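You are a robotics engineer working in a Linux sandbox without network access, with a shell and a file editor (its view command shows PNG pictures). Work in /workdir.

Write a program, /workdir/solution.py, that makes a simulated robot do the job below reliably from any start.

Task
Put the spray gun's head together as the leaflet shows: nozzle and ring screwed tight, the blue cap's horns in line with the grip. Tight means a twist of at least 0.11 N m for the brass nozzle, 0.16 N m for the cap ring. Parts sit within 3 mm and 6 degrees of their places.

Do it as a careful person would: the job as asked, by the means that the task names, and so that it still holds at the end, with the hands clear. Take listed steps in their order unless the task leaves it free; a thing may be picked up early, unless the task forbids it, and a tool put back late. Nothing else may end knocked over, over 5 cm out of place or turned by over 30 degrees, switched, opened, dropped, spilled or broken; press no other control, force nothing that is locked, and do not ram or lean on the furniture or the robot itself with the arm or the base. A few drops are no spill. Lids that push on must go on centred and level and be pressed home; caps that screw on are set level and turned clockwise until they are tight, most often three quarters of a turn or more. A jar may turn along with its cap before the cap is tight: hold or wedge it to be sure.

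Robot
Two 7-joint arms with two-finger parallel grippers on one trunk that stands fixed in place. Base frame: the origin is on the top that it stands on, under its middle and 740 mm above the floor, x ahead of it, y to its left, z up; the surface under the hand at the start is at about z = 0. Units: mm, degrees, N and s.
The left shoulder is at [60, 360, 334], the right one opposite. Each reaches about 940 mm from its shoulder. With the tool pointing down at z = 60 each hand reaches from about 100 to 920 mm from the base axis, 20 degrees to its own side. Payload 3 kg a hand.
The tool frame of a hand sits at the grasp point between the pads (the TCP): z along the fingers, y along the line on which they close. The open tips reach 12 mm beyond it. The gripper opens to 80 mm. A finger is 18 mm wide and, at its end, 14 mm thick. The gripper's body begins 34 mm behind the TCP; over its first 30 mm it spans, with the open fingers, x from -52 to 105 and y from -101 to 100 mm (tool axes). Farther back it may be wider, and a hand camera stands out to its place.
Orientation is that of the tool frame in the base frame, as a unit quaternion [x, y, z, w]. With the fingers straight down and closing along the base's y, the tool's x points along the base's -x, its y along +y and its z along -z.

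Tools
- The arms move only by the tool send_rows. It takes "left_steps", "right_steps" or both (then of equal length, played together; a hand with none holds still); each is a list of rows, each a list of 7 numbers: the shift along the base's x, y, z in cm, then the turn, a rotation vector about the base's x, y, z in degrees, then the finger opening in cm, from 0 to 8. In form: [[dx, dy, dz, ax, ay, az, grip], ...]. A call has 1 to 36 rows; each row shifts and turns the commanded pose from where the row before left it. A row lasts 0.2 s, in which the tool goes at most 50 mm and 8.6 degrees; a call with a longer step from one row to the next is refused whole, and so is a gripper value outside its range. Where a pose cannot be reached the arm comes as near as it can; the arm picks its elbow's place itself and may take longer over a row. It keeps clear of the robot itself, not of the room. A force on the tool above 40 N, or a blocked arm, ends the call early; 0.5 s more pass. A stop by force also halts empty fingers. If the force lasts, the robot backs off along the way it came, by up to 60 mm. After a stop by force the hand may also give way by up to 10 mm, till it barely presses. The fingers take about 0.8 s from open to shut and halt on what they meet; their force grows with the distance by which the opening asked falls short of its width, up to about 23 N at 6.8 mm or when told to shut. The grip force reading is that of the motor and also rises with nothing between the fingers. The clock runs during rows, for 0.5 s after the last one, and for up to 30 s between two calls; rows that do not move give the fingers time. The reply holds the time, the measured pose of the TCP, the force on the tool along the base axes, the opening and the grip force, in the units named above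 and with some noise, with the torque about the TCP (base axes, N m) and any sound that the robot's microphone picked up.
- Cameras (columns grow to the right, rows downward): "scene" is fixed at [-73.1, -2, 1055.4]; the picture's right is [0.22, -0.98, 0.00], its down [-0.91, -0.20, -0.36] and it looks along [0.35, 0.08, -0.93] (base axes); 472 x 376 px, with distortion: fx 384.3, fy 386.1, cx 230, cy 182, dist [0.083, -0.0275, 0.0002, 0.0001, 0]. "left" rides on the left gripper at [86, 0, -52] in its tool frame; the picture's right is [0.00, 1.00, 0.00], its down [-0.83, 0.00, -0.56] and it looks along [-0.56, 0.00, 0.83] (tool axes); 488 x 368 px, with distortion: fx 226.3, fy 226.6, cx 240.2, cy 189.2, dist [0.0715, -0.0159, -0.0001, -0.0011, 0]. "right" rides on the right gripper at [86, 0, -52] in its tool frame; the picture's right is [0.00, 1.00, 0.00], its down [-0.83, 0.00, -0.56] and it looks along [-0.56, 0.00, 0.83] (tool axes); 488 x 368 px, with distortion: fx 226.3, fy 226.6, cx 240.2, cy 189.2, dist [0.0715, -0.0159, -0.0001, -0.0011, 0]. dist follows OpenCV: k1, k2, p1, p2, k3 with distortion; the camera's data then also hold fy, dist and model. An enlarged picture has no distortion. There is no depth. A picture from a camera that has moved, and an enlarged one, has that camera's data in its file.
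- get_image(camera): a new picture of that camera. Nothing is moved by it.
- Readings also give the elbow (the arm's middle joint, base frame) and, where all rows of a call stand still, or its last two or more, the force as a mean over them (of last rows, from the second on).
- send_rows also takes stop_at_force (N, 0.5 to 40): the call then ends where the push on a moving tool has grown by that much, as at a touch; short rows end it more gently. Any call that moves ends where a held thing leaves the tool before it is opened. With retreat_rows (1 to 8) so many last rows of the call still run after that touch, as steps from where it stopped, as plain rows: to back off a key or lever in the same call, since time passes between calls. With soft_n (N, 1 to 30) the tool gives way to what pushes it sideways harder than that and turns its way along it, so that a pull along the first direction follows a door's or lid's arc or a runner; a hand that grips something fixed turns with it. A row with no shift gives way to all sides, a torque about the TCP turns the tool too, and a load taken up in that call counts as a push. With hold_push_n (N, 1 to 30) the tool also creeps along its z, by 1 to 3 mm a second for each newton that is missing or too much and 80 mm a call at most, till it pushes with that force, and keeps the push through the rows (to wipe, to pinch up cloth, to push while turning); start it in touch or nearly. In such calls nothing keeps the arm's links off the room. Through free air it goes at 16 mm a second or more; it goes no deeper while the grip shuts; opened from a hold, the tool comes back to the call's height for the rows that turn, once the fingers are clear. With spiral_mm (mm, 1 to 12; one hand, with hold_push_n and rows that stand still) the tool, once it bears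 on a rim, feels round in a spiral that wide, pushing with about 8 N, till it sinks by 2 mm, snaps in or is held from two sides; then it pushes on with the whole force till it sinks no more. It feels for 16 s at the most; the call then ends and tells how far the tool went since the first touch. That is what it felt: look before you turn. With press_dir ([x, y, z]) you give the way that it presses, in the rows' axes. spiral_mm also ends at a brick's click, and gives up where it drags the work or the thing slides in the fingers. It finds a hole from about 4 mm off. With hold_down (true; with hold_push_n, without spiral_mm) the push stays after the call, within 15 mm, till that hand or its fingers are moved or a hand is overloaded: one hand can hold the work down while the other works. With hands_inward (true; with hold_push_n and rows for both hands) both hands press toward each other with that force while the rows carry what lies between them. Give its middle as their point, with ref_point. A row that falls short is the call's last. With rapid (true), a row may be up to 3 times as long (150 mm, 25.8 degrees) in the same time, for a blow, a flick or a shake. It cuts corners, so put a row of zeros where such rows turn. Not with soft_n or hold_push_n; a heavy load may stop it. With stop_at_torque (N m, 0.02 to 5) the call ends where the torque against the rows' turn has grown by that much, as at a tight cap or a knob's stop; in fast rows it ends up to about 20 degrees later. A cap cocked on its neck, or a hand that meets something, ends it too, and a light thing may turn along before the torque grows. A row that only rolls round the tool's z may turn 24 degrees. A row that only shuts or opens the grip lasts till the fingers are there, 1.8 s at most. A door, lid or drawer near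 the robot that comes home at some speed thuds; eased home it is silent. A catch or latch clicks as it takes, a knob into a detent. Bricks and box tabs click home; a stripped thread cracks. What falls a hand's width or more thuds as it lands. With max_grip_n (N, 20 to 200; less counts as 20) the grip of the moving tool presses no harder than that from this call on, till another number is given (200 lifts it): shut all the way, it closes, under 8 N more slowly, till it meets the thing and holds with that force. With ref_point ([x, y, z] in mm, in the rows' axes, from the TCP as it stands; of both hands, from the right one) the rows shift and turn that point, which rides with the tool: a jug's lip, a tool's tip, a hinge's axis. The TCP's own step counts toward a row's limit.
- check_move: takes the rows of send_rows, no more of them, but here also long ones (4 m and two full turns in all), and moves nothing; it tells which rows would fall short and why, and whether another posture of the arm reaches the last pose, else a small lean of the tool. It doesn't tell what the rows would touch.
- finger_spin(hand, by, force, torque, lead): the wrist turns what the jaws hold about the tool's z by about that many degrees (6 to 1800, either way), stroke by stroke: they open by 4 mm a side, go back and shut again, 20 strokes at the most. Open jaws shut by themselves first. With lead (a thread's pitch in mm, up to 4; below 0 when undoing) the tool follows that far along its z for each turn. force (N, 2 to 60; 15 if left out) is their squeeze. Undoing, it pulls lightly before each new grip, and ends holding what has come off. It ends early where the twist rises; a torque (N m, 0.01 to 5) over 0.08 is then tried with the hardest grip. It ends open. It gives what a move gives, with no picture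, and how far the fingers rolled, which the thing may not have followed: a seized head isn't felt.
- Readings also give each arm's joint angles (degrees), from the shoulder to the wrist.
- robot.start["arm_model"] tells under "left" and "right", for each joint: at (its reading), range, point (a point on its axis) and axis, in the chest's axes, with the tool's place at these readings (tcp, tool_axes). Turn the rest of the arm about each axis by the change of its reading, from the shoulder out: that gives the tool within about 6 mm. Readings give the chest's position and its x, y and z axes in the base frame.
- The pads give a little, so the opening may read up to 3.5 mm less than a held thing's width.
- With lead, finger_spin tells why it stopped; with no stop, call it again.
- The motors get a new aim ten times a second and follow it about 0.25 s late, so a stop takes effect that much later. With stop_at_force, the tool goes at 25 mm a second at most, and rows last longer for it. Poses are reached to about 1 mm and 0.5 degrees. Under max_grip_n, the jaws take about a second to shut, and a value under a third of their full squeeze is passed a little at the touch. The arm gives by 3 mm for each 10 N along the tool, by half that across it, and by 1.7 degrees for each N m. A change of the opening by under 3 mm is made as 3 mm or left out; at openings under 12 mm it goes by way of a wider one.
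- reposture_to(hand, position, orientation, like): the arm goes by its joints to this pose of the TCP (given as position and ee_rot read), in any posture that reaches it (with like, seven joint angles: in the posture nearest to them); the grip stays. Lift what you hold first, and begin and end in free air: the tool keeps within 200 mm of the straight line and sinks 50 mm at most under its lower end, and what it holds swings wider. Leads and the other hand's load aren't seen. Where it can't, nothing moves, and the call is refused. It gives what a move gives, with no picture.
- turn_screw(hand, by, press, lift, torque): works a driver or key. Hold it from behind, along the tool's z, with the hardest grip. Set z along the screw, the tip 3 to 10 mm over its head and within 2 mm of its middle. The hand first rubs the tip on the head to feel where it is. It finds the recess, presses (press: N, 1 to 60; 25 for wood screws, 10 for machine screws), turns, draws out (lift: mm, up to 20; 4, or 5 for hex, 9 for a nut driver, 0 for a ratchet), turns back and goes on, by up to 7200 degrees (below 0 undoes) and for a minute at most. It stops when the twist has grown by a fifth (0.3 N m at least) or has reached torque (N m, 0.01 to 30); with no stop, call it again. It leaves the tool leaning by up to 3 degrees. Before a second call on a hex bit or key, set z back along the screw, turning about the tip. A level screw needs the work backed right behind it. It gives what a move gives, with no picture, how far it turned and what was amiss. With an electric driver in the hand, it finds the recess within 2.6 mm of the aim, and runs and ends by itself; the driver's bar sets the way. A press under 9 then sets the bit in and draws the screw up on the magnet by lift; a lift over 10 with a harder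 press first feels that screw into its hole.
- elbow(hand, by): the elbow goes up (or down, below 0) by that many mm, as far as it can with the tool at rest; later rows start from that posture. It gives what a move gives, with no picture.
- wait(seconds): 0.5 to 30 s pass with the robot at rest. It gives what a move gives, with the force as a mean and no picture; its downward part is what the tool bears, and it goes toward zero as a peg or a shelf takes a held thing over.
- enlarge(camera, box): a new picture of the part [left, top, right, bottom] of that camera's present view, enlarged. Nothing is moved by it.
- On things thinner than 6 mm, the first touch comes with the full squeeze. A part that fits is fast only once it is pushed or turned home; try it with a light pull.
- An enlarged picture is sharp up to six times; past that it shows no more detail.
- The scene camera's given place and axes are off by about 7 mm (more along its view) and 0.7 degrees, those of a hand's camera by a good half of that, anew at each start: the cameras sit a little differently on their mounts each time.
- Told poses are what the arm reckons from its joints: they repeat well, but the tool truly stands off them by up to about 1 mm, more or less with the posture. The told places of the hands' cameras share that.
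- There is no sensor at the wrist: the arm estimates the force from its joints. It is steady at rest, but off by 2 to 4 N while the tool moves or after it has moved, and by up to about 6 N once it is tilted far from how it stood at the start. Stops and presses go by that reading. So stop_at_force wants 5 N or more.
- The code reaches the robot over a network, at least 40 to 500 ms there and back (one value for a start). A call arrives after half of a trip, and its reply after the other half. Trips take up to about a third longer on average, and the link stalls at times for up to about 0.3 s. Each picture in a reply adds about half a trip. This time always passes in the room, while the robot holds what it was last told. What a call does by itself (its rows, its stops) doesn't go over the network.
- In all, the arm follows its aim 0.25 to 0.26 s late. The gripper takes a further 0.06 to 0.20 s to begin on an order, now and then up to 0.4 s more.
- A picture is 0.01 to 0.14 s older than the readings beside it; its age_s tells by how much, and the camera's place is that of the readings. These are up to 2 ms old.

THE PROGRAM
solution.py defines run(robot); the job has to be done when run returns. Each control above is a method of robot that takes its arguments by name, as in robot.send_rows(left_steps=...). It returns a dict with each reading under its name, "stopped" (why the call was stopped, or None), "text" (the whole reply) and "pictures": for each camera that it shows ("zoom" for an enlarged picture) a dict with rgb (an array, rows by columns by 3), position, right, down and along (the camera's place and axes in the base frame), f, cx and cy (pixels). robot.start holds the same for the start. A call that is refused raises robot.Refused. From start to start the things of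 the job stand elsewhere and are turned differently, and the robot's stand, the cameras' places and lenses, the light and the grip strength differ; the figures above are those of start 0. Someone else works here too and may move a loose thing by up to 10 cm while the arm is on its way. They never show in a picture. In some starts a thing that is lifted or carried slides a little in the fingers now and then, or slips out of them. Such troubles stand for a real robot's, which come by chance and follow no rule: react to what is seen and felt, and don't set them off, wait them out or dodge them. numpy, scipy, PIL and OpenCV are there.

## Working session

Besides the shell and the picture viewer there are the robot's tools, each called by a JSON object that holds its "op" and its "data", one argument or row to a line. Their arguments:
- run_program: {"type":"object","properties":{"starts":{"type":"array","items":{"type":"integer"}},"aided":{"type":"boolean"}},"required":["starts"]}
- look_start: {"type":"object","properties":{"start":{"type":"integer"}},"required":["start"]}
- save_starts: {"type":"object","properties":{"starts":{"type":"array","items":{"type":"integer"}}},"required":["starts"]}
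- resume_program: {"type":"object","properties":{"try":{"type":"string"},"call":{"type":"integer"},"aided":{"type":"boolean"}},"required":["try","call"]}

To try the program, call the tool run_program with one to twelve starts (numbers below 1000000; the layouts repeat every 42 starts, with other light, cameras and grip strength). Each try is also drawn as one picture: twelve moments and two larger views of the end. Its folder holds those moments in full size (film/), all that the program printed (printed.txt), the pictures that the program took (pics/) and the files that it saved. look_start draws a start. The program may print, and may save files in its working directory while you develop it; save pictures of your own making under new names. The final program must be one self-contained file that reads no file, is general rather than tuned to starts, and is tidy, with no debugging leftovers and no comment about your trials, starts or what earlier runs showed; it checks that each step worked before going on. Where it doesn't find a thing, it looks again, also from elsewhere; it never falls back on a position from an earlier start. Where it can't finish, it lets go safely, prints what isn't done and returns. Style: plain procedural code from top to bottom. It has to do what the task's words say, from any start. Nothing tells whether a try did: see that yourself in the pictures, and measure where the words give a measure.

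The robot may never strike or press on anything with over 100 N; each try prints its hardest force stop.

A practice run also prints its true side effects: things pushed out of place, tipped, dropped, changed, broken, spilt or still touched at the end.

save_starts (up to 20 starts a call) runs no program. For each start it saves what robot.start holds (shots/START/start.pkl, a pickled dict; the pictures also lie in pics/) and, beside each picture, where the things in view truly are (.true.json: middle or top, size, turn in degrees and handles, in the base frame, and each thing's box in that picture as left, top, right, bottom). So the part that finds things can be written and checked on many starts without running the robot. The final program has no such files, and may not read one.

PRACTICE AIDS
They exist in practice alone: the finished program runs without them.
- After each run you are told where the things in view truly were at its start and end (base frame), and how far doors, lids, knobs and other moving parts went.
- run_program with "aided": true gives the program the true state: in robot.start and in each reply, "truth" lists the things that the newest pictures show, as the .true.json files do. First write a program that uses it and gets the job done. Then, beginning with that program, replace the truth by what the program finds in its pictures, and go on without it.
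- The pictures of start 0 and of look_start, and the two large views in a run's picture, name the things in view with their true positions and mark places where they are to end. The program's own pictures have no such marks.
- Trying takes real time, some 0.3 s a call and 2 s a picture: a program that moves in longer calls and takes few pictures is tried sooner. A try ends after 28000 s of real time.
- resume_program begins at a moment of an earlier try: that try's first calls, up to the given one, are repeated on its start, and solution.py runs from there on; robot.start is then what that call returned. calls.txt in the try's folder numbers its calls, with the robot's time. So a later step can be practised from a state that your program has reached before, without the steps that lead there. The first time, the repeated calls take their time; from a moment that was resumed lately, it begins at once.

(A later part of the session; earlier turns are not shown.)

```bash
cd /workdir && cat src/c_fit.py src/d_move.py
```

```text
# ---------------------------------------------------------------- shapes and their edges in a picture

def make_shape(outline, rims, blocks=(), lines=(), round_=True):
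    """A turned body with the closed outline [(radius, z), ...], plus convex blocks.

    rims are the corners of the outline that show as circles, lines further straight edges.
    """
    outline = np.array(outline, float)
    height, radius = outline[:, 1].max(), outline[:, 0].max()
    bottom = outline[:, 1].min()
    solid = np.zeros((int((height - bottom) * 10) + 21, int(radius * 10) + 21), np.uint8)
    both = np.vstack([outline, outline[::-1] * [-1, 1]]) if outline[0, 0] == 0 else outline
    cv2.fillPoly(solid, [np.int32(np.round((both - [0, bottom]) * 10 + [0, 10]))], 1)
    lines, planes, hull = list(lines), [], []
    for corners in blocks:
        planes.append(ConvexHull(corners).equations)
        hull += list(corners)
        for k in range(4):
            lines += [(corners[k], corners[k + 4]), (corners[k + 4], corners[(k + 1) % 4 + 4])]
    around = np.radians(np.arange(0, 360, 15))
    hull = np.array(hull + [(r * np.cos(a), r * np.sin(a), z)
                            for r, z in outline[ConvexHull(np.vstack([outline, outline * [-1, 1]])).vertices % len(outline)]
                            for a in around])
    return SimpleNamespace(outline=outline, rims=outline[list(rims)], solid=cv2.erode(solid, np.ones((5, 5), np.uint8)),
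                           bottom=bottom, planes=planes, lines=np.array(lines, float).reshape(-1, 2, 3),
                           hull=np.unique(hull.round(2), axis=0), radius=radius, height=hull[:, 2].max(), round=round_)


def wire_shape(lines):
    """A shape that is only some straight edges."""
    return make_shape([(0, 0), (0.1, 0), (0, 0.1)], (), lines=lines, round_=False)


def top_rim(low, high):
    """The four upper edges of a box."""
    corners = [(x, y, high[2]) for x, y in (low[:2], (low[0], high[1]), high[:2], (high[0], low[1]))]
    return wire_shape(list(zip(corners, corners[1:] + corners[:1])))


def horn(side):
    return np.array([(x, side * y, z) for z, inner, outer in ((24.0, 6.0, 12.0), (35.8, 9.4, 11.8))
                     for x, y in ((-3.5, inner), (3.5, inner), (3.5, outer), (-3.5, outer))])


SHAPES = {
    "seal": make_shape([(6.2, 0.3), (7, 0), (8.9, 0), (9.25, 0.35), (9.25, 8.6), (8.85, 9), (6.95, 9), (6.2, 8.3)],
                       (0, 3, 4, 5, 6, 7)),
    "nozzle": make_shape([(0, 16), (6.1, 10), (6.1, 0), (9.6, 0), (9.6, 10.5), (8.9, 11), (2.1, 21.7), (1.7, 24), (0, 24)],
                         (2, 3, 4, 7)),
    "baffle": make_shape([(10.25, 0), (16.45, 0), (16.45, 8.3), (15.8, 9), (10.9, 9), (10.25, 8.1)], (0, 1, 2, 4, 5)),
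    "cap": make_shape([(3.9, 22), (10.5, 19), (10.5, 0), (16.45, 0), (16.45, 3), (13.45, 3), (13.45, 22.3), (12, 24), (3.9, 24)],
                      (2, 3, 4, 5, 7, 8), (horn(1), horn(-1)), round_=False),
    "ring": make_shape([(14, 18), (18.3, 18), (18.3, 0), (22.2, 0), (22.2, 19), (21, 21), (14.8, 21), (14, 20.2)],
                       (2, 3, 4, 5, 7)),
    "head": make_shape([(0, -40), (18.95, -40), (18.95, -16), (18.95, -14), (18, -13), (18, -1), (17, 0), (6, 0), (6, 15),
                        (4.6, 16), (1.2, 16), (1.2, 22.5), (0.5, 27), (0, 27)], (2, 6, 9)),
    "board": top_rim(-BOARD_SIZE / 2, BOARD_SIZE / 2),
}


# Edges of an open finger's pad that the hand's own camera sees; y counts from the pad's face.
PAD_EDGES = np.array([[(8.75, 9.4, -4.1), (8.75, 9.4, 7.3)], [(-6.2, 8, -5.5), (7.2, 8, -5.5)],
                      [(-8.75, 1, -5.1), (-8.75, 7, -5.1)], [(8.25, 2, 10.4), (8.25, 7.5, 10.4)],
                      [(-8.75, 0, -4.4), (-8.75, 0, -0.1)]])
# Boxes that cover a finger: half its width, from and to which y beyond the pad's face, from and to which z.
FINGER_BOXES = ((9.5, -0.3, 15, -6.2, 11.6), (12, 7, 30, -40, -5))


def inside(shape, points):
    rows = np.clip((points[..., 2] - shape.bottom) * 10 + 10.5, 0, shape.solid.shape[0] - 1).astype(int)
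    columns = np.minimum(np.hypot(points[..., 0], points[..., 1]) * 10 + 0.5, shape.solid.shape[1] - 1).astype(int)
    within = shape.solid[rows, columns] > 0
    for planes in shape.planes:
        within |= (points @ planes[:, :3].T + planes[:, 3]).max(-1) < -0.2
    return within


def hidden(shape, points, eye):
    """Which points the shape hides from the eye; all in the shape's frame."""
    reach = np.r_[0.6:6:0.6, 6:50:1.5]
    return inside(shape, points[:, None] + unit(eye - points)[:, None] * reach[:, None]).any(1)


def shape_edges(shape, eye, spacing):
    """Points on the edges that the eye sees, with the edges' directions; in the shape's frame."""
    points, tangents, lines = [], [], list(shape.lines)
    for radius, z in shape.rims:
        a = np.linspace(0, 2 * np.pi, max(int(2 * np.pi * radius / spacing), 6), endpoint=False)
        points.append(np.c_[radius * np.cos(a), radius * np.sin(a), np.full_like(a, z)])
        tangents.append(np.c_[-np.sin(a), np.cos(a), 0 * a])
    distance, bearing = max(np.hypot(eye[0], eye[1]), 1e-6), np.arctan2(eye[1], eye[0])
    for (r0, z0), (r1, z1) in zip(shape.outline, shape.outline[1:]):
        if z1 - z0 > 1.5:
            grazing = (r0 + (r1 - r0) / (z1 - z0) * (eye[2] - z0)) / distance
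            for a in bearing + np.arccos(grazing) * np.array([1, -1]) if abs(grazing) < 1 else ():
                lines.append([(r * np.cos(a), r * np.sin(a), z) for r, z in ((r0, z0), (r1, z1))])
    for a, b in np.array(lines).reshape(-1, 2, 3):
        count = int(np.linalg.norm(b - a) / spacing) + 1
        points.append(a + np.outer((np.arange(count) + 0.5) / count, b - a))
        tangents.append(np.tile(unit(b - a), (count, 1)))
    points, tangents = np.vstack(points), np.vstack(tangents)
    seen = ~hidden(shape, points, eye)
    return points[seen], tangents[seen]


def behind_box(points, eye, low, high):
    """Which points a box hides from the eye."""
    way = eye - points
    way = np.where(np.abs(way) < 1e-6, 1e-6, way)
    a, b = (np.minimum(low, high) - points) / way, (np.maximum(low, high) - points) / way
    enter, leave = np.minimum(a, b).max(-1), np.maximum(a, b).min(-1)
    return (enter < leave) & (leave > 0) & (enter < 1)


def behind_fingers(view, points):
    if view.tool is None:
        return np.zeros(points.shape[:-1], bool)
    points, eye, half = local(points, view.tool), local(view.pose[0], view.tool), view.width / 2
    return np.any([behind_box(points, eye, (-x, side * (half + inner), near), (x, side * (half + outer), far))
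                   for side in (1, -1) for x, inner, outer, near, far in FINGER_BOXES], 0)


def make_view(picture, pose, tool=None, width=80.0):
    """A picture without distortion, taken from the given camera pose."""
    rgb, focal = np.asarray(picture["rgb"]), float(picture["f"])
    lens = np.array([[focal, 0, picture["cx"]], [0, picture.get("fy", focal), picture["cy"]], [0, 0, 1]], float)
    if "dist" in picture:
        plain = lens.copy()
        plain[1, 1] = focal
        rgb = cv2.undistort(rgb, lens, np.array(picture["dist"], float), None, plain)
    return SimpleNamespace(rgb=rgb, focal=focal, centre=lens[:2, 2], pose=pose, tool=tool, width=width, slopes=None,
                           blurred={}, size=np.array(rgb.shape[1::-1]))


def project(view, points, pose=None):
    seen = local(np.asarray(points, float), pose or view.pose)
    return view.centre + view.focal * seen[..., :2] / np.maximum(seen[..., 2:], 1.0)


def rays(view, pixels):
    flat = (np.asarray(pixels, float) - view.centre) / view.focal
    return np.concatenate([flat, np.ones(flat.shape[:-1] + (1,))], -1) @ view.pose[1].T


def on_level(view, pixels, height):
    way = rays(view, pixels)
    return view.pose[0] + way * (height - view.pose[0][2]) / np.minimum(way[..., 2:], -1e-3)


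def in_picture(view, pixels, border=3):
    return np.all((pixels >= border) & (pixels < view.size - border), -1)


def sample(image, pixels):
    count = pixels[..., 0].size
    flat = np.resize(pixels.astype(np.float32), (count // 1024 + 1, 1024, 2))
    values = cv2.remap(image, flat, None, cv2.INTER_LINEAR, borderMode=cv2.BORDER_REPLICATE)
    return values.reshape((-1,) + image.shape[2:])[:count].reshape(pixels.shape[:-1] + image.shape[2:])


def slopes(view):
    """Per pixel: the colour gradient's products xx, xy and yy, in units of a faint edge."""
    if view.slopes is None:
        smooth = cv2.GaussianBlur(np.sqrt(view.rgb.astype(np.float32) + 4), (0, 0), 1.1)
        dx, dy = cv2.Sobel(smooth, -1, 1, 0) / 8, cv2.Sobel(smooth, -1, 0, 1) / 8
        products = np.dstack([(dx * dx).sum(2), (dx * dy).sum(2), (dy * dy).sum(2)])
        view.slopes = products / max(12 * np.median(products[..., 0] + products[..., 2]), 0.005)
    return view.slopes


def across(products, normals):
    """Edge strength across the normals less that along them, and the whole strength."""
    xx, xy, yy = np.moveaxis(products, -1, 0)
    nx, ny = np.moveaxis(normals, -1, 0)
    return (xx - yy) * (nx * nx - ny * ny) + 4 * xy * nx * ny, xx + yy


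def visible_edges(view, shape, pose, spacing, covers=()):
    """Edge points (in the shape's frame) that show in the view, their pixels and normals there."""
    points, tangents = shape_edges(shape, local(view.pose[0], pose), spacing)
    world = pose[0] + points @ pose[1].T
    pixels = project(view, world)
    along = unit(project(view, world + 0.05 * tangents @ pose[1].T) - pixels)
    keep = in_picture(view, pixels) & ~behind_fingers(view, world)
    for cover, cover_pose in covers:
        keep &= ~hidden(cover, local(world, cover_pose), local(view.pose[0], cover_pose))
    return points[keep], pixels[keep], along[keep, ::-1] * [1, -1]


def edge_scores(view, pixels, normals, blur):
    """How well each stack of pixels lies on edges across the normals, give or take blur pixels."""
    blur = max(round(blur), 1)
    if blur not in view.blurred:
        products = slopes(view)
        strength = products[..., :1] + products[..., 2:]
        view.blurred[blur] = cv2.GaussianBlur(products / (strength + 3), (0, 0), blur) * (1 + blur / 2)
    strength = across(sample(view.blurred[blur], pixels), normals)[0]
    return (np.clip(strength, -0.2, 1) * in_picture(view, pixels)).mean(-1)


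def grid(*axes):
    return np.stack(np.meshgrid(*axes, indexing="ij"), -1).reshape(-1, len(axes))


def span(reach, step):
    return np.linspace(-reach, reach, 2 * int(np.ceil(reach / step)) + 1)


def shift_scores(view, shape, pose, shifts, blur, count=90, covers=()):
    """How well the shape's edges show under each shift of the pose, give or take blur mm."""
    points, _, normals = visible_edges(view, shape, pose, blur, covers)
    if len(points) < 10:
        return np.zeros(len(shifts))
    some = np.linspace(0, len(points) - 1, min(count, len(points))).astype(int)
    pixels = project(view, pose[0] + points[some] @ pose[1].T + shifts[:, None])
    return edge_scores(view, pixels, normals[some], blur * view.focal / np.linalg.norm(pose[0] - view.pose[0]))


def best_shift(view, shape, pose, shifts, blur, count=90, covers=()):
    """The pose under that shift with which the shape's edges show best, and its score."""
    scores = shift_scores(view, shape, pose, shifts, blur, count, covers)
    return shifted(pose, shifts[scores.argmax()]), scores.max()


def match_edges(view, pixels, normals, reach):
    """For each model pixel, how far along its normal the best edge lies, and how good that is."""
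    steps = np.arange(-np.ceil(reach) - 1, np.ceil(reach) + 1.1, 0.5)
    strength, whole = across(sample(slopes(view), pixels[:, None] + normals[:, None] * steps[:, None]), normals[:, None])
    quality = np.maximum(strength, 0) ** 2 / (whole + 1e-6) / (whole + 1)
    peak = np.zeros_like(quality, bool)
    peak[:, 1:-1] = (strength[:, 1:-1] >= strength[:, :-2]) & (strength[:, 1:-1] > strength[:, 2:])
    merit = peak * quality * np.maximum(strength, 0) ** 0.15 * np.exp(-0.5 * (steps / (0.7 * reach)) ** 2)
    rows, best = np.arange(len(pixels)), np.clip(merit.argmax(1), 1, len(steps) - 2)
    before, at, after = (strength[rows, best + k] for k in (-1, 0, 1))
    offset = steps[best] + 0.25 * np.clip((after - before) / np.maximum(2 * at - before - after, 1e-6), -1, 1)
    return offset, quality[rows, best] * peak[rows, best]


def fit_edges(staging, spread, reaches=(3.0, 2.0, 1.2, 0.8, 0.5, 0.4), covers=(), spacing=0.8):
    """Adjust some numbers till the shapes' edges lie on those of the pictures.

    staging(numbers) lists (view, camera pose, shape, pose); the numbers start at zero and are
    trusted to about spread. Returns them and, per entry, the share of edges that was found.
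    """
    spread = np.asarray(spread, float)
    numbers = np.zeros(len(spread))
    for reach in reaches:
        matches, shares = [], []
        for view, camera, shape, pose in staging(numbers):
            slopes(view)
            view = SimpleNamespace(**{**vars(view), "pose": camera})
            points, pixels, normals = visible_edges(view, shape, pose, spacing, covers)
            if len(points) < 10:
                return numbers, np.zeros(1)
            scale = view.focal / np.linalg.norm(pose[0] - camera[0])
            offset, quality = match_edges(view, pixels, normals, max(reach * scale, 2.0))
            matches.append((points, pixels + normals * offset[:, None], normals, quality, max(0.4 * reach * scale, 0.7)))
            shares.append(np.mean(quality * (np.abs(offset) < max(0.4 * scale, 1.3))))

        def misses(values):
            return np.concatenate([np.sum((project(view, pose[0] + m[0] @ pose[1].T, camera) - m[1]) * m[2], 1) / m[4]
                                   for (view, camera, _, pose), m in zip(staging(values), matches)])

        miss = misses(numbers)
        jacobian = np.stack([(misses(numbers + 0.01 * e) - miss) / 0.01 for e in np.eye(len(numbers))], 1)
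        quality, step = np.concatenate([m[3] for m in matches]), np.zeros(len(numbers))
        for _ in range(6):
            weighted = jacobian.T * quality / (1 + (miss + jacobian @ step) ** 2) / 4
            step = -np.linalg.solve(weighted @ jacobian + np.diag(spread ** -2), weighted @ miss + numbers / spread ** 2)
        numbers = numbers + step
    return numbers, np.array(shares)


def nudged(pose, numbers, pivot=0.0):
    """The pose shifted by numbers[:3] and turned by numbers[3:] about its own axes, at a height on its z."""
    rotation = pose[1] @ turn(numbers[3:6])
    return pose[0] + numbers[:3] + pivot * (pose[1][:, 2] - rotation[:, 2]), rotation


def fit_pose(views, shape, pose, shift=(10, 10, 10), tilt=15.0, covers=(), **options):
    """Refine a pose from the edges in the views; returns it and the share of edges found."""
    def staging(numbers):
        return [(view, view.pose, shape, nudged(pose, numbers, shape.height / 2)) for view in views]

    numbers, shares = fit_edges(staging, [*shift, tilt, tilt, 0.01 if shape.round else 20], covers=covers, **options)
    return nudged(pose, numbers, shape.height / 2), shares.mean()


# ---------------------------------------------------------------- moving and taking pictures

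STILL = np.zeros(3), np.zeros(3)


def act(w, control, **arguments):
    w.reading = getattr(w.robot, control)(**arguments)
    return w.reading


def tool_pose(w, hand):
    return np.array(w.reading[hand + "_position"], float), Rotation.from_quat(w.reading[hand + "_ee_rot"]).as_matrix()


def width_of(w, hand):
    return w.reading[hand + "_width"]


def holding(w, hand):
    return hand in w.held and width_of(w, hand) > 2


def got_through(w, hand):
    """Whether the last move ran to its end. One that ended because the part slipped out is a setback."""
    if not w.reading["stopped"]:
        return True
    if hand in w.held:
        act(w, "wait", seconds=0.5)
        if not holding(w, hand):
            raise Setback("it has slipped out of the fingers")
    return False


def send(w, hand, steps, **options):
    """Play (shift, turn) steps with the present grip order; tells whether all were played.

    The arm stops within a millimetre of its aim, and rows add to that aim, so track is kept of it.
    """
    rows = [[*map(float, np.divide(shift, 10)), *map(float, spin), float(w.grip[hand]) / 10] for shift, spin in steps]
    act(w, "send_rows", **{hand + "_steps": rows}, **options)
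    position, shift = tool_pose(w, hand)[0], np.sum([shift for shift, _ in steps], 0)
    if w.reading["stopped"]:
        shift = unit(shift) * (unit(shift) @ (position - w.aim[hand]))
    miss = position - w.aim[hand] - shift
    w.aim[hand] = position - miss * (0 if np.linalg.norm(miss) > 2 or "hold_push_n" in options else 0.9)
    return got_through(w, hand)


def slide(w, hand, shift, spin=(0, 0, 0), step=25.0, rest=0, **options):
    """Shift and turn the tool along a straight line; tells whether it got through."""
    count = int(max(np.linalg.norm(shift) / step, np.linalg.norm(spin) / 7)) + 1
    steps = [(np.divide(shift, count), np.divide(spin, count))] * count + [STILL] * rest
    return all(send(w, hand, steps[first:first + 36], **options) for first in range(0, len(steps), 36))


def slide_to(w, hand, pose, **options):
    """Go straight to the pose; tells whether the tool arrived."""
    through = slide(w, hand, pose[0] - w.aim[hand], rotvec(pose[1] @ tool_pose(w, hand)[1].T), **options)
    position, rotation = tool_pose(w, hand)
    return through and np.linalg.norm(pose[0] - position) < 2.5 and np.linalg.norm(rotvec(pose[1] @ rotation.T)) < 2


def set_grip(w, hand, width):
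    w.grip[hand] = float(np.clip(width, 0, 80))
    if width > 0:
        w.held.pop(hand, None)
    send(w, hand, [STILL])
    return width_of(w, hand)


def riding_balls(w, hand):
    """The fingers, and a ball round whatever they hold."""
    balls = finger_balls(width_of(w, hand))
    return np.vstack([balls, [[0, 0, 6, 26]]]) if hand in w.held else balls


def reposture(w, hand, joints):
    """Go straight to a posture by the joints; tells whether the arm set out."""
    arm = w.arms[hand]
    position, rotation = tool_poses(arm, joint_motions(arm, joints[None]))
    try:
        act(w, "reposture_to", hand=hand, position=position[0].tolist(),
            orientation=Rotation.from_matrix(rotation[0]).as_quat().tolist(), like=joints.tolist())
    except w.robot.Refused:
        line = np.linspace(joints_of(w, hand), joints, 12)  #DBG
        print('   refused', hand, joints.round(), 'own', own_slack(w, hand, line)[1].round()[[0, -1]], own_slack(w, hand, line)[1].min().round(), 'partner', partner_slack(w, hand, line, joints_of(w, other(hand))).round()[[0, -1]], partner_slack(w, hand, line, joints_of(w, other(hand))).min().round())  #DBG
        return False
    reached = tool_pose(w, hand)[0]
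    w.aim[hand] = position[0] if np.linalg.norm(position[0] - reached) < 1.5 else reached
    return True


def travel(w, hand, goal):
    """Take the arm to a posture by a free route; tells whether it arrived. It backs off whatever it meets."""
    extra = riding_balls(w, hand)
    route = joint_route(w, hand, goal, extra, 0) or joint_route(w, hand, goal, extra, 25)
    for posture in route or ():
        pieces = int(np.max(np.abs(posture - joints_of(w, hand)) / [50, 50, 50, 50, 70, 70, 170])) + 1
        for joints in np.linspace(joints_of(w, hand), posture, pieces + 1)[1:]:
            before = joints_of(w, hand)
            if not reposture(w, hand, joints):
                return False
            if not got_through(w, hand):
                w.arms[hand].blocked.append(joints_of(w, hand) + 8 * unit(joints - before))
                reposture(w, hand, before)
                return False
    if route is None: print('NO ROUTE', hand, joints_of(w, hand), goal)  #DBG
    return route is not None


def crowding(slack):
    """What it costs to come near the robot itself, which the arm refuses to do from some point on."""
    return np.where(slack > -18, 4 * np.maximum(1 - slack / 20, 0) ** 2, np.inf)


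def free_rests(w, hand):
    return own_slack(w, hand, REST_POSTURES)[0] > 0


def rest_for(w, hand, joints):
    """For each stack of postures, the other arm's resting posture that leaves it most room, and a cost."""
    flat, present = joints.reshape(-1, 7), joints_of(w, other(hand))
    slack = np.array([partner_slack(w, hand, flat, rest).reshape(joints.shape[:-1]).min(-1) for rest in REST_POSTURES])
    cost = np.where(free_rests(w, other(hand)), [0, 0.6, 0.3], np.inf) + (np.abs(REST_POSTURES - present).max(1) > 12)
    cost = cost[:, None] + crowding(slack)
    return cost.argmin(0), cost.min(0)


def rise(w, hand, height):
    """Lift the hand straight up, as far as that touches nothing."""
    position, rotation = tool_pose(w, hand)
    rises = np.linspace(0, height, 11)
    balls = place_balls(np.vstack([HAND_BALLS, riding_balls(w, hand)]), position + np.outer(rises, EZ), rotation)
    gap = np.minimum(gun_gap(w, balls), room_gap(w, balls))
    free = np.cumprod(gap > min(gap[0] - 1, 4)) > 0
    slide(w, hand, EZ * rises[free][-1], rest=1, stop_at_force=20)


def park(w, hand, rest=0):
    """Take the arm to a resting posture, the given one if it can; tells whether it got to one."""
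    order = [rest, rest, rest - 1, rest - 2]
    for goal in REST_POSTURES[order][free_rests(w, hand)[order]]:
        if np.abs(joints_of(w, hand) - goal).max() < 12 or travel(w, hand, goal):
            return True
        rise(w, hand, 50)
    return False


def reach_options(w, hand, paths, costs=0.0):
    """Ways for the arm to pass through each path, a list of tool poses, cheapest first.

    An option holds the path's index and last pose, the joints at its first pose and the other arm's resting posture.
    """
    arm = w.arms[hand]
    joints, owners, cost = postures(w, hand, [path[-1] for path in paths])
    stack, good = [joints], np.ones(len(joints), bool)
    for k in range(len(paths[0]) - 2, -1, -1) if len(joints) else ():
        joints, reached = solve_joints(arm, np.array([paths[i][k][0] for i in owners]),
                                       np.array([paths[i][k][1] for i in owners]), joints, 8, 0.0)
        good &= reached & (np.abs(joints - stack[-1]).max(1) < 60)
        stack.append(joints)
    stack, owners, cost = np.stack(stack[::-1], 1)[good], owners[good], cost[good]
    if not len(stack):
        return []
    room, own = (slack.reshape(stack.shape[:2]).min(1) for slack in own_slack(w, hand, stack.reshape(-1, 7)))
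    rest, rest_cost = rest_for(w, hand, stack)
    costs = costs + np.array([failure_cost(w, hand, path[-1]) for path in paths])
    cost = cost + rest_cost + costs[owners] + crowding(own) + np.where(room > 0, 2 * np.clip(1 - room / 20, 0, 1), np.inf) \
        + travel_cost(stack[:, 0], joints_of(w, hand))
    return [SimpleNamespace(hand=hand, index=owners[k], pose=paths[owners[k]][-1], joints=stack[k, 0], rest=rest[k], cost=cost[k])
            for k in np.argsort(cost) if np.isfinite(cost[k])]


def failure_cost(w, hand, pose):
    """Poses like those that did not work out before are tried last."""
    return 10 * sum(old_hand == hand and np.linalg.norm(old[0] - pose[0]) < 25 and np.linalg.norm(rotvec(old[1] @ pose[1].T)) < 28
                    for old_hand, old in w.failures)


def take_option(w, options, tries=5):
    """Travel to the cheapest of the options that can be got to, and return it."""
    for _ in range(tries):
        if not options:
            break
        option = min(options, key=lambda option: option.cost)
        park(w, other(option.hand), option.rest)
        if hasattr(option, "grip") and abs(w.grip[option.hand] - option.grip.opening) > 3:
            set_grip(w, option.hand, option.grip.opening)
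        if travel(w, option.hand, option.joints):
            return option
        w.failures.append((option.hand, option.pose))
        rise(w, option.hand, 30)
        options = [rest for rest in options if rest.hand != option.hand or np.abs(rest.joints - option.joints).max() > 25]
        for rest in options:
            if rest.hand == option.hand:
                rest.cost += 2 + 3 * (np.abs(rest.joints - option.joints)[:5].max() < 20)
    return None


def free_options(w, hand, poses, costs=0.0):
    """Options for reaching those of the poses that lie well in free air."""
    balls = np.vstack([HAND_BALLS, riding_balls(w, hand)])
    placed = place_balls(balls, np.array([p[0] for p in poses]), np.array([p[1] for p in poses]))
    free = np.minimum(ground_gap(w, placed) - 35, np.minimum(gun_gap(w, placed), room_gap(w, placed)) - 8) > 0
    return reach_options(w, hand, [[p] for p in poses], costs + np.where(free, 0, np.inf))


def travel_cost(a, b):
    return np.linalg.norm((a - b) * [1, 1, 1, 1, 0.6, 0.6, 0.3], axis=-1) / 60


def told_pose(picture):
    axes = np.array([picture["right"], picture["down"], picture["along"]], float).T
    return np.array(picture["position"], float), Rotation.from_matrix(axes).as_matrix()


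def view_of(w, camera, picture):
    told = told_pose(picture)
    if camera not in HANDS:
        return make_view(picture, told)
    tool = compose(told, inverse(w.told_mount[camera]))
    return make_view(picture, compose(tool, w.mount[camera]), tool, width_of(w, camera))


def wide_view(w, camera):
    return view_of(w, camera, w.robot.get_image(camera=camera)["pictures"][camera])


def enlarged(w, camera, middle, half_height):
    """An enlarged view round a pixel of the camera's whole picture."""
    size = np.array(w.lens[camera]["rgb"].shape[1::-1], float)
    half = size / size[1] * np.clip(half_height, size[1] / 13, size[1] / 2)
    middle = np.clip(middle, half, size - half)
    box = np.r_[middle - half, middle + half].round().astype(int).tolist()
    return view_of(w, camera, w.robot.enlarge(camera=camera, box=box)["pictures"]["zoom"])


def camera_pose(w, camera):
    return compose(tool_pose(w, camera), w.mount[camera]) if camera in HANDS else told_pose(w.lens[camera])


def close_view(w, camera, points, margin):
    """An enlarged view that holds the points, with a margin in mm round them."""
    lens, seen = w.lens[camera], local(np.atleast_2d(points), camera_pose(w, camera))
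    depth = np.maximum(seen[:, 2:], 30)
    flat = seen[:, :2] / depth
    flat *= 1 + lens.get("dist", [0])[0] * np.sum(flat ** 2, 1, keepdims=True)
    pixels, border = [lens["cx"], lens["cy"]] + lens["f"] * flat, lens["f"] * margin / depth
    low, high = (pixels - border).min(0), (pixels + border).max(0)
    return enlarged(w, camera, (low + high) / 2, np.max((high - low) * [0.76, 1]) / 2)


def viewing_pose(w, hand, point, distance, yaw, lean, offside=0.0):
    """The tool pose that has the point at this distance, offside degrees toward the fingers from the camera's axis."""
    rotation, (eye, axes) = leaning(yaw, lean), w.mount[hand]
    return point - rotation @ (eye + distance * axes @ turn(-EX * offside) @ EZ), rotation


def make_world(robot):
    """What is known of the robot and the room.

    parts holds the poses of the loose parts in the base frame, seated those of the parts on
    the head in the gun's frame, and held, by hand, the pose of a carried part in the tool.
    """
    start = robot.start
    w = SimpleNamespace(robot=robot, reading=start, arms={hand: make_arm(start, hand) for hand in HANDS},
                        grip={hand: 80.0 for hand in HANDS}, aim={}, lens=dict(start["pictures"]), told_mount={}, mount={},
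                        board=None, gun=None, leaflet=None, stack_top=27.0, stack_radius=6.0,
                        parts={}, seated={}, held={}, last_seen={}, failures=[], fitters={})
    act(w, "wait", seconds=1)
    for hand in HANDS:
        w.aim[hand] = tool_pose(w, hand)[0]
        w.lens[hand] = robot.get_image(camera=hand)["pictures"][hand]
        w.mount[hand] = w.told_mount[hand] = compose(inverse(tool_pose(w, hand)), told_pose(w.lens[hand]))
    return w
```

```bash
cd /workdir && cat src/e_look.py
```

```text
# ---------------------------------------------------------------- finding things

def measure_mount(w, hand):
    """Find how the hand's camera really sits, from the open fingers' pads in its picture."""
    origin, told = (np.zeros(3), np.eye(3)), w.told_mount[hand]
    pads = wire_shape([(edge + [0, 40, 0]) * [1, side, 1] for edge in PAD_EDGES for side in (1, -1)])
    position, rotation = tool_pose(w, hand)
    views = [close_view(w, hand, position + side * 45 * rotation[:, 1], 27) for side in (1, -1)]
    shifts = grid(span(12, 0.8), span(12, 0.8), span(24, 1.6)) @ told[1].T
    scores = 0
    for view in views:
        view.pose, view.tool = told, None
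        points, _, normals = visible_edges(view, pads, origin, 2.0)
        scores += edge_scores(view, project(view, points - shifts[:, None]), normals, 3)
    rough = shifted(told, shifts[scores.argmax()])
    numbers, shares = fit_edges(lambda x: [(view, nudged(rough, x), pads, origin) for view in views],
                                [5, 5, 5, 0.25, 0.25, 0.25], (1.0, 0.6, 0.4, 0.3), spacing=0.4)
    if shares.min() > 0.5:
        w.mount[hand] = nudged(rough, numbers)
    return shares.min() > 0.5


def look_down(w, point, hands=HANDS, height=520.0):
    """Bring a hand's camera high over the point; returns that hand, or None."""
    options = []
    for hand in hands:
        choices = grid([0, -30, 30, -60, 60, -90, 90, 180], [-32, -20], [0, 50, -50])
        poses = [viewing_pose(w, hand, point, height + rise, yaw, lean, -32 - lean) for yaw, lean, rise in choices]
        options += free_options(w, hand, poses, np.abs(choices - [0, -32, 0]) @ [0.03, 0.05, 0.02])
    option = take_option(w, options)
    return option and option.hand


def calibrate_camera(w, hand):
    """Measure the camera's mount, against another background if the pads do not show well."""
    for x, y in ((320, 0), (250, 150), (250, -150)):
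        if measure_mount(w, hand):
            return
        look_down(w, np.array([x, y, 0.0]), [hand])
    raise Trouble(f"the {hand} camera does not show its own fingers")


def planar(pose, x, y, yaw):
    return pose[0] + [x, y, 0], turn(EZ * yaw) @ pose[1]


def warmth(rgb):
    rgb = rgb.astype(np.float32)
    return (rgb[..., 0] - rgb[..., 2]) / (rgb[..., 0] + rgb[..., 2] + 20)


def largest_patch(mask):
    """The pixels (column, row) of the mask's largest patch."""
    count, labels, stats, _ = cv2.connectedComponentsWithStats(cv2.morphologyEx(np.uint8(mask), cv2.MORPH_OPEN, np.ones((3, 3))))
    return np.argwhere(labels == 1 + stats[1:, -1].argmax())[:, ::-1] if count > 1 else np.zeros((0, 2))


def wood_in(view):
    warm = cv2.GaussianBlur(warmth(view.rgb), (0, 0), 1)
    return warm > np.median(warm) + 0.14


def find_board(view):
    """The pose of the wooden board, as far as it shows, and whether all of it does."""
    points = on_level(view, largest_patch(wood_in(view)), BOARD_SIZE[2])
    if len(points) < 1500:
        return None, False
    middle, size, yaw = cv2.minAreaRect(np.float32(points[:, :2]))
    yaw = (yaw + 90 * (size[0] > size[1]) + 90) % 180 - 90
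    rough = np.array([*middle, BOARD_SIZE[2] / 2]), turn(EZ * yaw)
    numbers, shares = fit_edges(lambda x: [(view, view.pose, SHAPES["board"], planar(rough, *x))], [15, 15, 3], (16, 10, 6, 5), spacing=6)
    return planar(rough, *numbers), shares[0] > 0.4 and np.abs(sorted(size) - BOARD_SIZE[:2]).max() < 45


def leaflet_pose(x, y, yaw):
    return np.array([x, y, 0.0]), turn(EZ * yaw) @ turn(EY * LEAFLET_LEAN)


def find_leaflet(view, board):
    """The pose of the leaflet behind the board, from where its pale face begins; or None."""
    half, height = LEAFLET_SIZE[0] / 2, LEAFLET_SIZE[1]
    rim = np.array([(0, y, 0) for y in np.linspace(-half + 10, half - 10, 20)]
                   + [(0, side * half, z) for side in (1, -1) for z in np.linspace(10, height / 2, 10)])
    inward = np.array([EZ] * 20 + [-EY] * 10 + [EY] * 10)
    light = cv2.GaussianBlur(np.log(view.rgb.astype(np.float32) + 10), (0, 0), 0.8)
    blocked = behind_fingers(view, on_level(view, grid(range(view.size[1]), range(view.size[0]))[:, ::-1], 0))
    usable = cv2.erode(np.float32(~blocked.reshape(view.size[::-1]) & view.rgb.any(2)), np.ones((7, 7)))
    best = np.array([board[0][0] + 220, board[0][1], 0])
    for reach, step, depth in (((130, 420, 30), (5, 10, 3), 7), ((8, 14, 3), (1, 2, 0.5), 3)):
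        trials = best + grid(*map(span, reach, step))
        rotations = turn(trials[:, 2:] * EZ) @ turn(EY * LEAFLET_LEAN)
        within, beyond = (project(view, (trials * [1, 1, 0])[:, None] + (rim + side * depth * inward) @ rotations.transpose(0, 2, 1))
                          for side in (1, -1))
        rise = (sample(light, within) - sample(light, beyond)).min(-1)
        scores = (np.clip(rise / 0.25, -1, 1) * sample(usable, within) * sample(usable, beyond)).mean(1)
        best = trials[scores.argmax()]
    return leaflet_pose(*best) if scores.max() > 0.3 else None


def find_gun(w, hand, view):
    """The pose of the gun's head over its stand's plate, or None."""
    plate = top_rim(*PLATE)
    middle, shifts = w.board[0] * [1, 1, 0] + EZ * HEAD_HEIGHT, grid(span(70, 5), span(180, 5), [0]) @ w.board[1].T
    rough = max((best_shift(view, plate, (middle - 40 * turn(EZ * yaw) @ EY, turn(EZ * yaw)), shifts, 4.0, 60)
                 for yaw in range(0, 180, 4)), key=lambda found: found[1])[0]
    view = close_view(w, hand, rough[0] + rough[1] @ [0, 40, -70], 130)
    numbers, shares = fit_edges(lambda x: [(view, view.pose, plate, planar(rough, *x))], [8, 8, 3], (8, 5, 3, 2), spacing=3)
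    ends = [compose(planar(rough, *numbers), end) for end in ((np.zeros(3), np.eye(3)), (80 * EY, turn(EZ * 180)))]
    gun = max((best_shift(view, SHAPES["head"], end, grid(span(6, 1), span(6, 1), [0]), 1.0) for end in ends),
              key=lambda found: found[1])[0]
    gun, share = fit_pose([close_view(w, hand, gun[0], 30)], SHAPES["head"], gun, (2, 2, 0.3), 0.01)
    return gun if min(shares[0], share) > 0.4 else None


def solid_corners(solid):
    if len(solid) == 2:
        return grid(*zip(*solid)).astype(float)
    a, b, radius = np.array(solid[0], float), np.array(solid[1], float), solid[2]
    rim = turn(np.outer(np.arange(0, 360, 30), EZ)) @ EX * radius * 1.04 @ swing(EZ, b - a).T
    return np.vstack([a + rim, b + rim])


def silhouette(view, points):
    """Which pixels the convex hull of the points covers."""
    mask = np.zeros(view.rgb.shape[:2], np.uint8)
    if local(points, view.pose)[:, 2].max() > 5:
        cv2.fillConvexPoly(mask, cv2.convexHull(np.int32(np.round(np.clip(project(view, points), -3e4, 3e4)))), 1)
    return mask > 0


def open_ground(w, view):
    """Which pixels show the board or the table, rather than the gun, the leaflet or the robot."""
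    base = np.zeros(3), np.eye(3)
    things = [(base, MAST_SOLIDS), (w.gun, GUN_SOLIDS + [((0, 0, 0), (0, 0, w.stack_top), w.stack_radius + 3)])]
    things += [(base, foot_solids(arm)) for arm in w.arms.values()]
    if w.leaflet is not None:
        half = LEAFLET_SIZE[0] / 2 + 3
        things.append((w.leaflet, [((0, -half, -2), (1, half, LEAFLET_SIZE[1]))]))
    if view.tool is not None:
        things.append((view.tool, [((-x, side * (view.width / 2 + inner), near), (x, side * (view.width / 2 + outer), far))
                                   for side in (1, -1) for x, inner, outer, near, far in FINGER_BOXES]))
    covered = np.any([silhouette(view, pose[0] + solid_corners(solid) @ pose[1].T) for pose, solids in things for solid in solids], 0)
    return cv2.erode(np.uint8(view.rgb.any(2) & ~covered), np.ones((5, 5), np.uint8))


def standing_out(image, scale, size):
    """By how much things up to this size in mm rise above their surroundings."""
    shrink = min(1.5 / scale, 1)
    wide, narrow = (np.ones((2 * int(scale * shrink * across / 2) + 1,) * 2, np.uint8) for across in (62, size))
    rim = max(len(wide), len(narrow))
    small = np.pad(cv2.resize(image, None, fx=shrink, fy=shrink, interpolation=cv2.INTER_AREA), rim, "edge")
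    ground = cv2.morphologyEx(cv2.morphologyEx(small, cv2.MORPH_CLOSE, wide), cv2.MORPH_OPEN, narrow)
    return image - cv2.resize(ground[rim:-rim, rim:-rim], image.shape[::-1])


def likeness(view, name, scale):
    """Per pixel, from 0 to 1: how much it looks like the part, at scale pixels to the mm."""
    red, green, blue = np.moveaxis(np.log(cv2.GaussianBlur(view.rgb.astype(np.float32), (0, 0), 0.8) + 10), 2, 0)
    if name == "seal":
        value = standing_out(np.minimum(red, blue), scale, 36) / 0.2 - 0.1 - 5 * np.maximum(np.abs(red - blue) - 0.2, 0)
    elif name == "nozzle":
        value = standing_out(np.minimum(red, green) - blue, scale, 40) / 0.3 - 0.1
    elif name == "ring":
        value = standing_out(-np.maximum(red, blue), scale, 70) / 0.3 - 0.2 - 2 * np.abs(red - blue)
    else:
        value = (red - green - 0.4 if name == "baffle" else blue - red - 0.3) / 0.2
    return np.clip(value, 0, 1)


def sightings(w, view, name):
    """Places in the view that look like the part: (strength, point), the likeliest first."""
    nearest = on_level(view, view.size / 2, 15.0)
    scale = view.focal / local(nearest, view.pose)[2]
    strength = cv2.GaussianBlur(likeness(view, name, scale) * open_ground(w, view), (0, 0), 0.75 * scale * SHAPES[name].radius)
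    found = []
    for _ in range(3):
        _, peak, _, pixel = cv2.minMaxLoc(strength)
        point = on_level(view, pixel, 15.0)
        if peak > 0.1 and beside_board(w, point) < 330:
            found.append((peak, point))
        cv2.circle(strength, pixel, int(scale * 2 * SHAPES[name].radius), 0, -1)
    return found


def settled(w, name, pose, eye):
    """The pose moved along the line of sight till the part rests on the board or the table."""
    hull = pose[0] + SHAPES[name].hull @ pose[1].T
    lowest = hull[:, 2].min()
    level = ground_level(w, hull[hull[:, 2] < lowest + 4].mean(0), 3)
    way = middle_of(name, pose) - eye
    return shifted(pose, way * (level - lowest) / way[2])


def lying_ways(name):
    """Rotations in which the part may lie: on a face, on its side or across the board's edge."""
    axes = [(tilt, heading) for tilt, first in ((17, 0), (30, 15), (43, 0)) for heading in range(first, 360, 30)]
    for tilt in RESTING_TILTS[name]:
        axes += [(tilt, heading) for heading in range(0, 1 if tilt % 180 == 0 else 180 if name in REVERSIBLE else 360, 12)]
    return [turn(EZ * heading) @ turn(EY * tilt) @ turn(EZ * roll)
            for tilt, heading in axes for roll in ((0,) if SHAPES[name].round else range(0, 180, 30))]


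def unsupported(w, name, pose):
    """Whether the part could not stay in this pose, since it leans on nothing."""
    tilt = tilt_of(pose)
    resting = np.abs(np.array(RESTING_TILTS[name]) - (min(tilt, 180 - tilt) if name in REVERSIBLE else tilt)).min() < 8
    return not resting and np.ptp(ground_level(w, pose[0] + SHAPES[name].hull @ pose[1].T * 1.15, 0)) == 0


def recognise(w, view, name, point, rotations):
    """The pose of the part near the point, from these rough rotations; None if it is not there."""
    shape, eye = SHAPES[name], view.pose[0]
    scale = view.focal / np.linalg.norm(point - eye)
    shown = open_ground(w, view) * silhouette(view, point + grid(*[(-shape.radius - 17, shape.radius + 17)] * 2, [-15, 15])) > 0
    alike = likeness(view, name, scale) * shown
    shifts = grid(span(10, 1.25), span(10, 1.25), [0])

    def colours(pose):
        """How much of the outline the part's colour fills, and how much of that colour the outline holds."""
        within = alike[shown & silhouette(view, pose[0] + shape.hull @ pose[1].T)]
        return within.sum() / max(len(within), 1), within.sum() / max(alike.sum(), 1)

    def merit(found):
        pose, edges = found
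        return edges + np.dot(colours(pose), (0.5, 1.5)) - 0.15 * (unsupported(w, name, pose) or tilt_of(pose) > 135)

    def refined(pose):
        give = 15 if tilt_of(pose) > 5 else 4
        for reaches, lift in (((2.5, 1.8, 1.2), 1.5), ((1.2, 0.8, 0.5, 0.4), 1.0 if give > 4 else 0.1)):
            pose, share = fit_pose([view], shape, settled(w, name, pose, eye), (5, 5, lift), give, reaches=reaches)
        return pose, share

    def guess(middle, rotation):
        return best_shift(view, shape, settled(w, name, (middle - rotation[:, 2] * shape.height / 2, rotation), eye), shifts, 1.0, 120)

    fits = [refined(pose) for pose, _ in sorted((guess(point, rotation) for rotation in rotations), key=merit)[-8:]]
    pose, share = max(fits, key=merit)
    if share < 0.6:
        fits += [refined(guess(middle_of(name, pose), turn(10 * way) @ pose[1])[0]) for way in (EX, -EX, EY, -EY)]
        pose, share = max(fits, key=merit)
    fill, held = colours(pose)
    print('   recognise', name, middle_of(name, pose), round(tilt_of(pose)), np.round(np.array([share, fill, held]) * 100))  #DBG
    if name in REVERSIBLE and tilt_of(pose) > 90:
        pose = compose(pose, (EZ * shape.height, turn(EX * 180)))
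    if tilt_of(pose) < 6:
        rotation = swing(pose[1][:, 2], EZ) @ pose[1]
        pose = middle_of(name, pose) - EZ * shape.height / 2, rotation
    return pose if share > 0.42 and fill > 0.25 and held > 0.55 else None


def spot_parts(w, hand, view, names):
    """Take a close look at whatever looks like one of these parts in the view, and note those that are."""
    for name in names:
        for _, point in sightings(w, view, name):
            pose = recognise(w, close_view(w, hand, point, 40), name, point, lying_ways(name))
            if pose:
                w.parts[name] = pose
                break


def loose_parts(w):
    return [name for name in ORDER if name not in w.seated]


def survey(w):
    """Find the board, the leaflet, the gun and the loose parts from high above."""
    places = [np.array([310.0, y, 0]) for y in (0, -450, 450, -200, 200)]
    for _ in range(8):
        point = places.pop(0) if places else np.array([400.0, 0, 0])
        hand = look_down(w, point, height=540)
        view = hand and wide_view(w, hand)
        board, whole = find_board(view) if view else (None, False)
        if board is None:
            continue
        above = board[0] * [1, 1, 0] + 30 * EX
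        if np.linalg.norm((above - point) * [2, 1, 1]) > 150:
            places.insert(0, above)
        elif whole:
            w.board, w.leaflet = board, find_leaflet(view, board)
            gun = find_gun(w, hand, view)
            if gun:
                w.gun = gun
                spot_parts(w, hand, view, loose_parts(w))
                return
            places.insert(0, above + np.array([-40, 40, 0]) * (1 if point[1] < above[1] + 20 else -1))
    raise Trouble("the gun is not to be seen")


def forget(w, name):
    if name in w.parts:
        w.last_seen[name] = w.parts.pop(name)[0]


def search(w, name):
    """Look for a part, from over where it was and then from all round the board; tells whether it was found."""
    middle = w.board[0] * [1, 1, 0]
    places = [(0, 0, 540), (-90, 250, 420), (-90, -250, 420), (130, 220, 460), (130, -220, 460), (-110, 0, 400), (120, 0, 460),
              (50, 520, 500), (50, -520, 500)]
    forget(w, name)
    if name in w.last_seen:
        places.insert(0, (*(w.last_seen[name] - middle)[:2] * 0.7, 450))
    for x, y, height in places:
        hand = look_down(w, middle + [x, y, 0], height=height)
        if hand:
            spot_parts(w, hand, wide_view(w, hand), loose_parts(w))
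            if name in w.parts:
                return True
    return False


def look_closely(w, hand, name):
    """Measure a part again, and the board's edge beside it; tells whether it was still there."""
    middle = middle_of(name, w.parts[name])
    view = close_view(w, hand, middle, SHAPES[name].radius + 24)
    pose = recognise(w, view, name, middle, [w.parts[name][1]] + lying_ways(name))
    if pose:
        w.parts[name] = pose
        numbers, shares = fit_edges(lambda x: [(view, view.pose, SHAPES["board"], planar(w.board, *x, 0))], [2, 2], (3, 2, 1.2),
                                    [(SHAPES[name], pose)], 1.5)
        print('   board', numbers, shares)  #DBG
        if shares[0] > 0.5:
            w.board = planar(w.board, *numbers, 0)
    return pose is not None


def find_held(view, name, held):
    """The pose in the tool of the part between the fingers, and whether it has slid or swung; no pose if it does not show."""
    shape, spin = SHAPES[name], 0.01 if SHAPES[name].round else 8

    def moved(pose, numbers):
        pivot = middle_of(name, pose)
        swung = turn(numbers[3:5] @ np.eye(3)[:2])
        return compose(view.tool, (pivot + numbers[:3] + swung @ (pose[0] - pivot), swung @ pose[1] @ turn(EZ * numbers[5])))

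    def refined(pitches, shifts, spread):
        rough = max((best_shift(view, shape, moved(held, np.array([0, 0, 0, 0, pitch, 0])), shifts @ view.tool[1].T, 0.7, 140)
                     for pitch in pitches), key=lambda guess: guess[1])[0]
        rough = compose(inverse(view.tool), rough)
        numbers, shares = fit_edges(lambda x: [(view, view.pose, shape, moved(rough, x))], spread, (1.5, 1.0, 0.6, 0.4), spacing=0.6)
        return shares[0], compose(inverse(view.tool), moved(rough, numbers))

    kept = refined([0], np.zeros((1, 3)), [0.5, 0.3, 0.5, 0.7, 1.5, spin])
    loose = max((refined(pitch + span(8, 8), grid(span(9, 0.7), [0], span(10, 0.7)), [1.5, 0.3, 1.5, 1, 8, spin])
                 for pitch in span(48, 24)), key=lambda fit: fit[0])
    print('   held', name, held[0], *[f"| {p[0]} ax{p[1][:2, 2] * 57.3} y{np.degrees(np.arctan2(p[1][1,0],p[1][1,1])):.0f} {s:.2f}" for s, p in (kept, loose)])  #DBG
    share, pose = loose if loose[0] > kept[0] + 0.04 else kept
    return pose if share > 0.4 else None, share > kept[0]


def head_shapes(w, but=None):
    """The head and the parts that are on it: name, shape and pose."""
    return [("head", SHAPES["head"], w.gun)] + [(name, SHAPES[name], compose(w.gun, pose))
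                                                 for name, pose in w.seated.items() if name != but]


def find_head(w, view, cover=None, but=None):
    """Measure again where the head is, with the parts on it; tells whether it shows where it should."""
    def covers(shift):
        return [(shape, shifted(pose, shift)) for _, shape, pose in head_shapes(w)] + ([cover] if cover else [])

    counts = np.array([len(visible_edges(view, shape, pose, 0.7, covers(0))[0]) for _, shape, pose in head_shapes(w, but)])
    shown, weights = list(itertools.compress(head_shapes(w, but), counts > 45)), counts[counts > 45]
    if not shown:
        return False

    def refined(rough):
        def staging(numbers):
            return [(view, view.pose, shape, shifted(pose, rough + numbers[:3] + play))
                    for (_, shape, pose), play in zip(shown, numbers[3:].reshape(-1, 3))]

        spread = [1.5, 1.5, 0.3] + [play for name, _, _ in shown for play in PLAY[name]]
        numbers, shares = fit_edges(staging, spread, (1.2, 0.8, 0.5, 0.4), covers(rough), 0.5)
        return np.sum(shares * weights) / weights.sum(), rough + numbers[:3]

    shifts = grid(span(4.5, 0.5), span(4.5, 0.5), [0])
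    scores = weights @ [shift_scores(view, shape, pose, shifts, 0.7, 120, covers(0)) for _, shape, pose in shown]
    share, shift = max(refined(np.zeros(3)), refined(shifts[scores.argmax()]), key=lambda fit: fit[0])
    print('   head', w.gun[0] + shift, shift, round(share, 2))  #DBG
    if share > 0.4:
        w.gun = shifted(w.gun, shift)
    return share > 0.4


def find_on_gun(w, view, name):
    """The pose, in the gun's frame, of a part that is on the head, well or askew; None if it does not show there."""
    shape, covers = SHAPES[name], [(shape, pose) for _, shape, pose in head_shapes(w, name)]
    yaws = [0] if shape.round else range(0, 180, 8)

    def refined(rotations, shifts, spread, give):
        guesses = [best_shift(view, shape, compose(w.gun, (EZ * HOME[name], rotation)), shifts, 0.7, 200, covers)
                   for rotation in rotations]
        return fit_pose([view], shape, max(guesses, key=lambda guess: guess[1])[0], spread, give, covers,
                        reaches=(1.5, 1.0, 0.6, 0.4), spacing=0.5)

    levels = np.arange(-2, 30, 0.6)
    pose, share = refined([turn(EZ * yaw) for yaw in yaws], grid([0], [0], levels), (0.3, 0.3, 2), 2)
    if share < 0.55 or local(pose[0], w.gun)[2] > SET_ON[name] + 1.5:
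        for heading in range(0, 360, 45):
            tilted = [turn(turn(EZ * heading) @ EX * tilt) @ turn(EZ * yaw) for tilt in (7, 15, 25) for yaw in yaws[::3]]
            askew = refined(tilted, grid(span(4, 1), span(4, 1), levels[::2]), (1, 1, 2), 8)
            if askew[1] > share + 0.05:
                pose, share = askew
    pose = compose(inverse(w.gun), pose)
    print('   on gun', name, pose[0], rotvec(pose[1]), round(share, 2))  #DBG
    return pose if share > 0.45 else None
```

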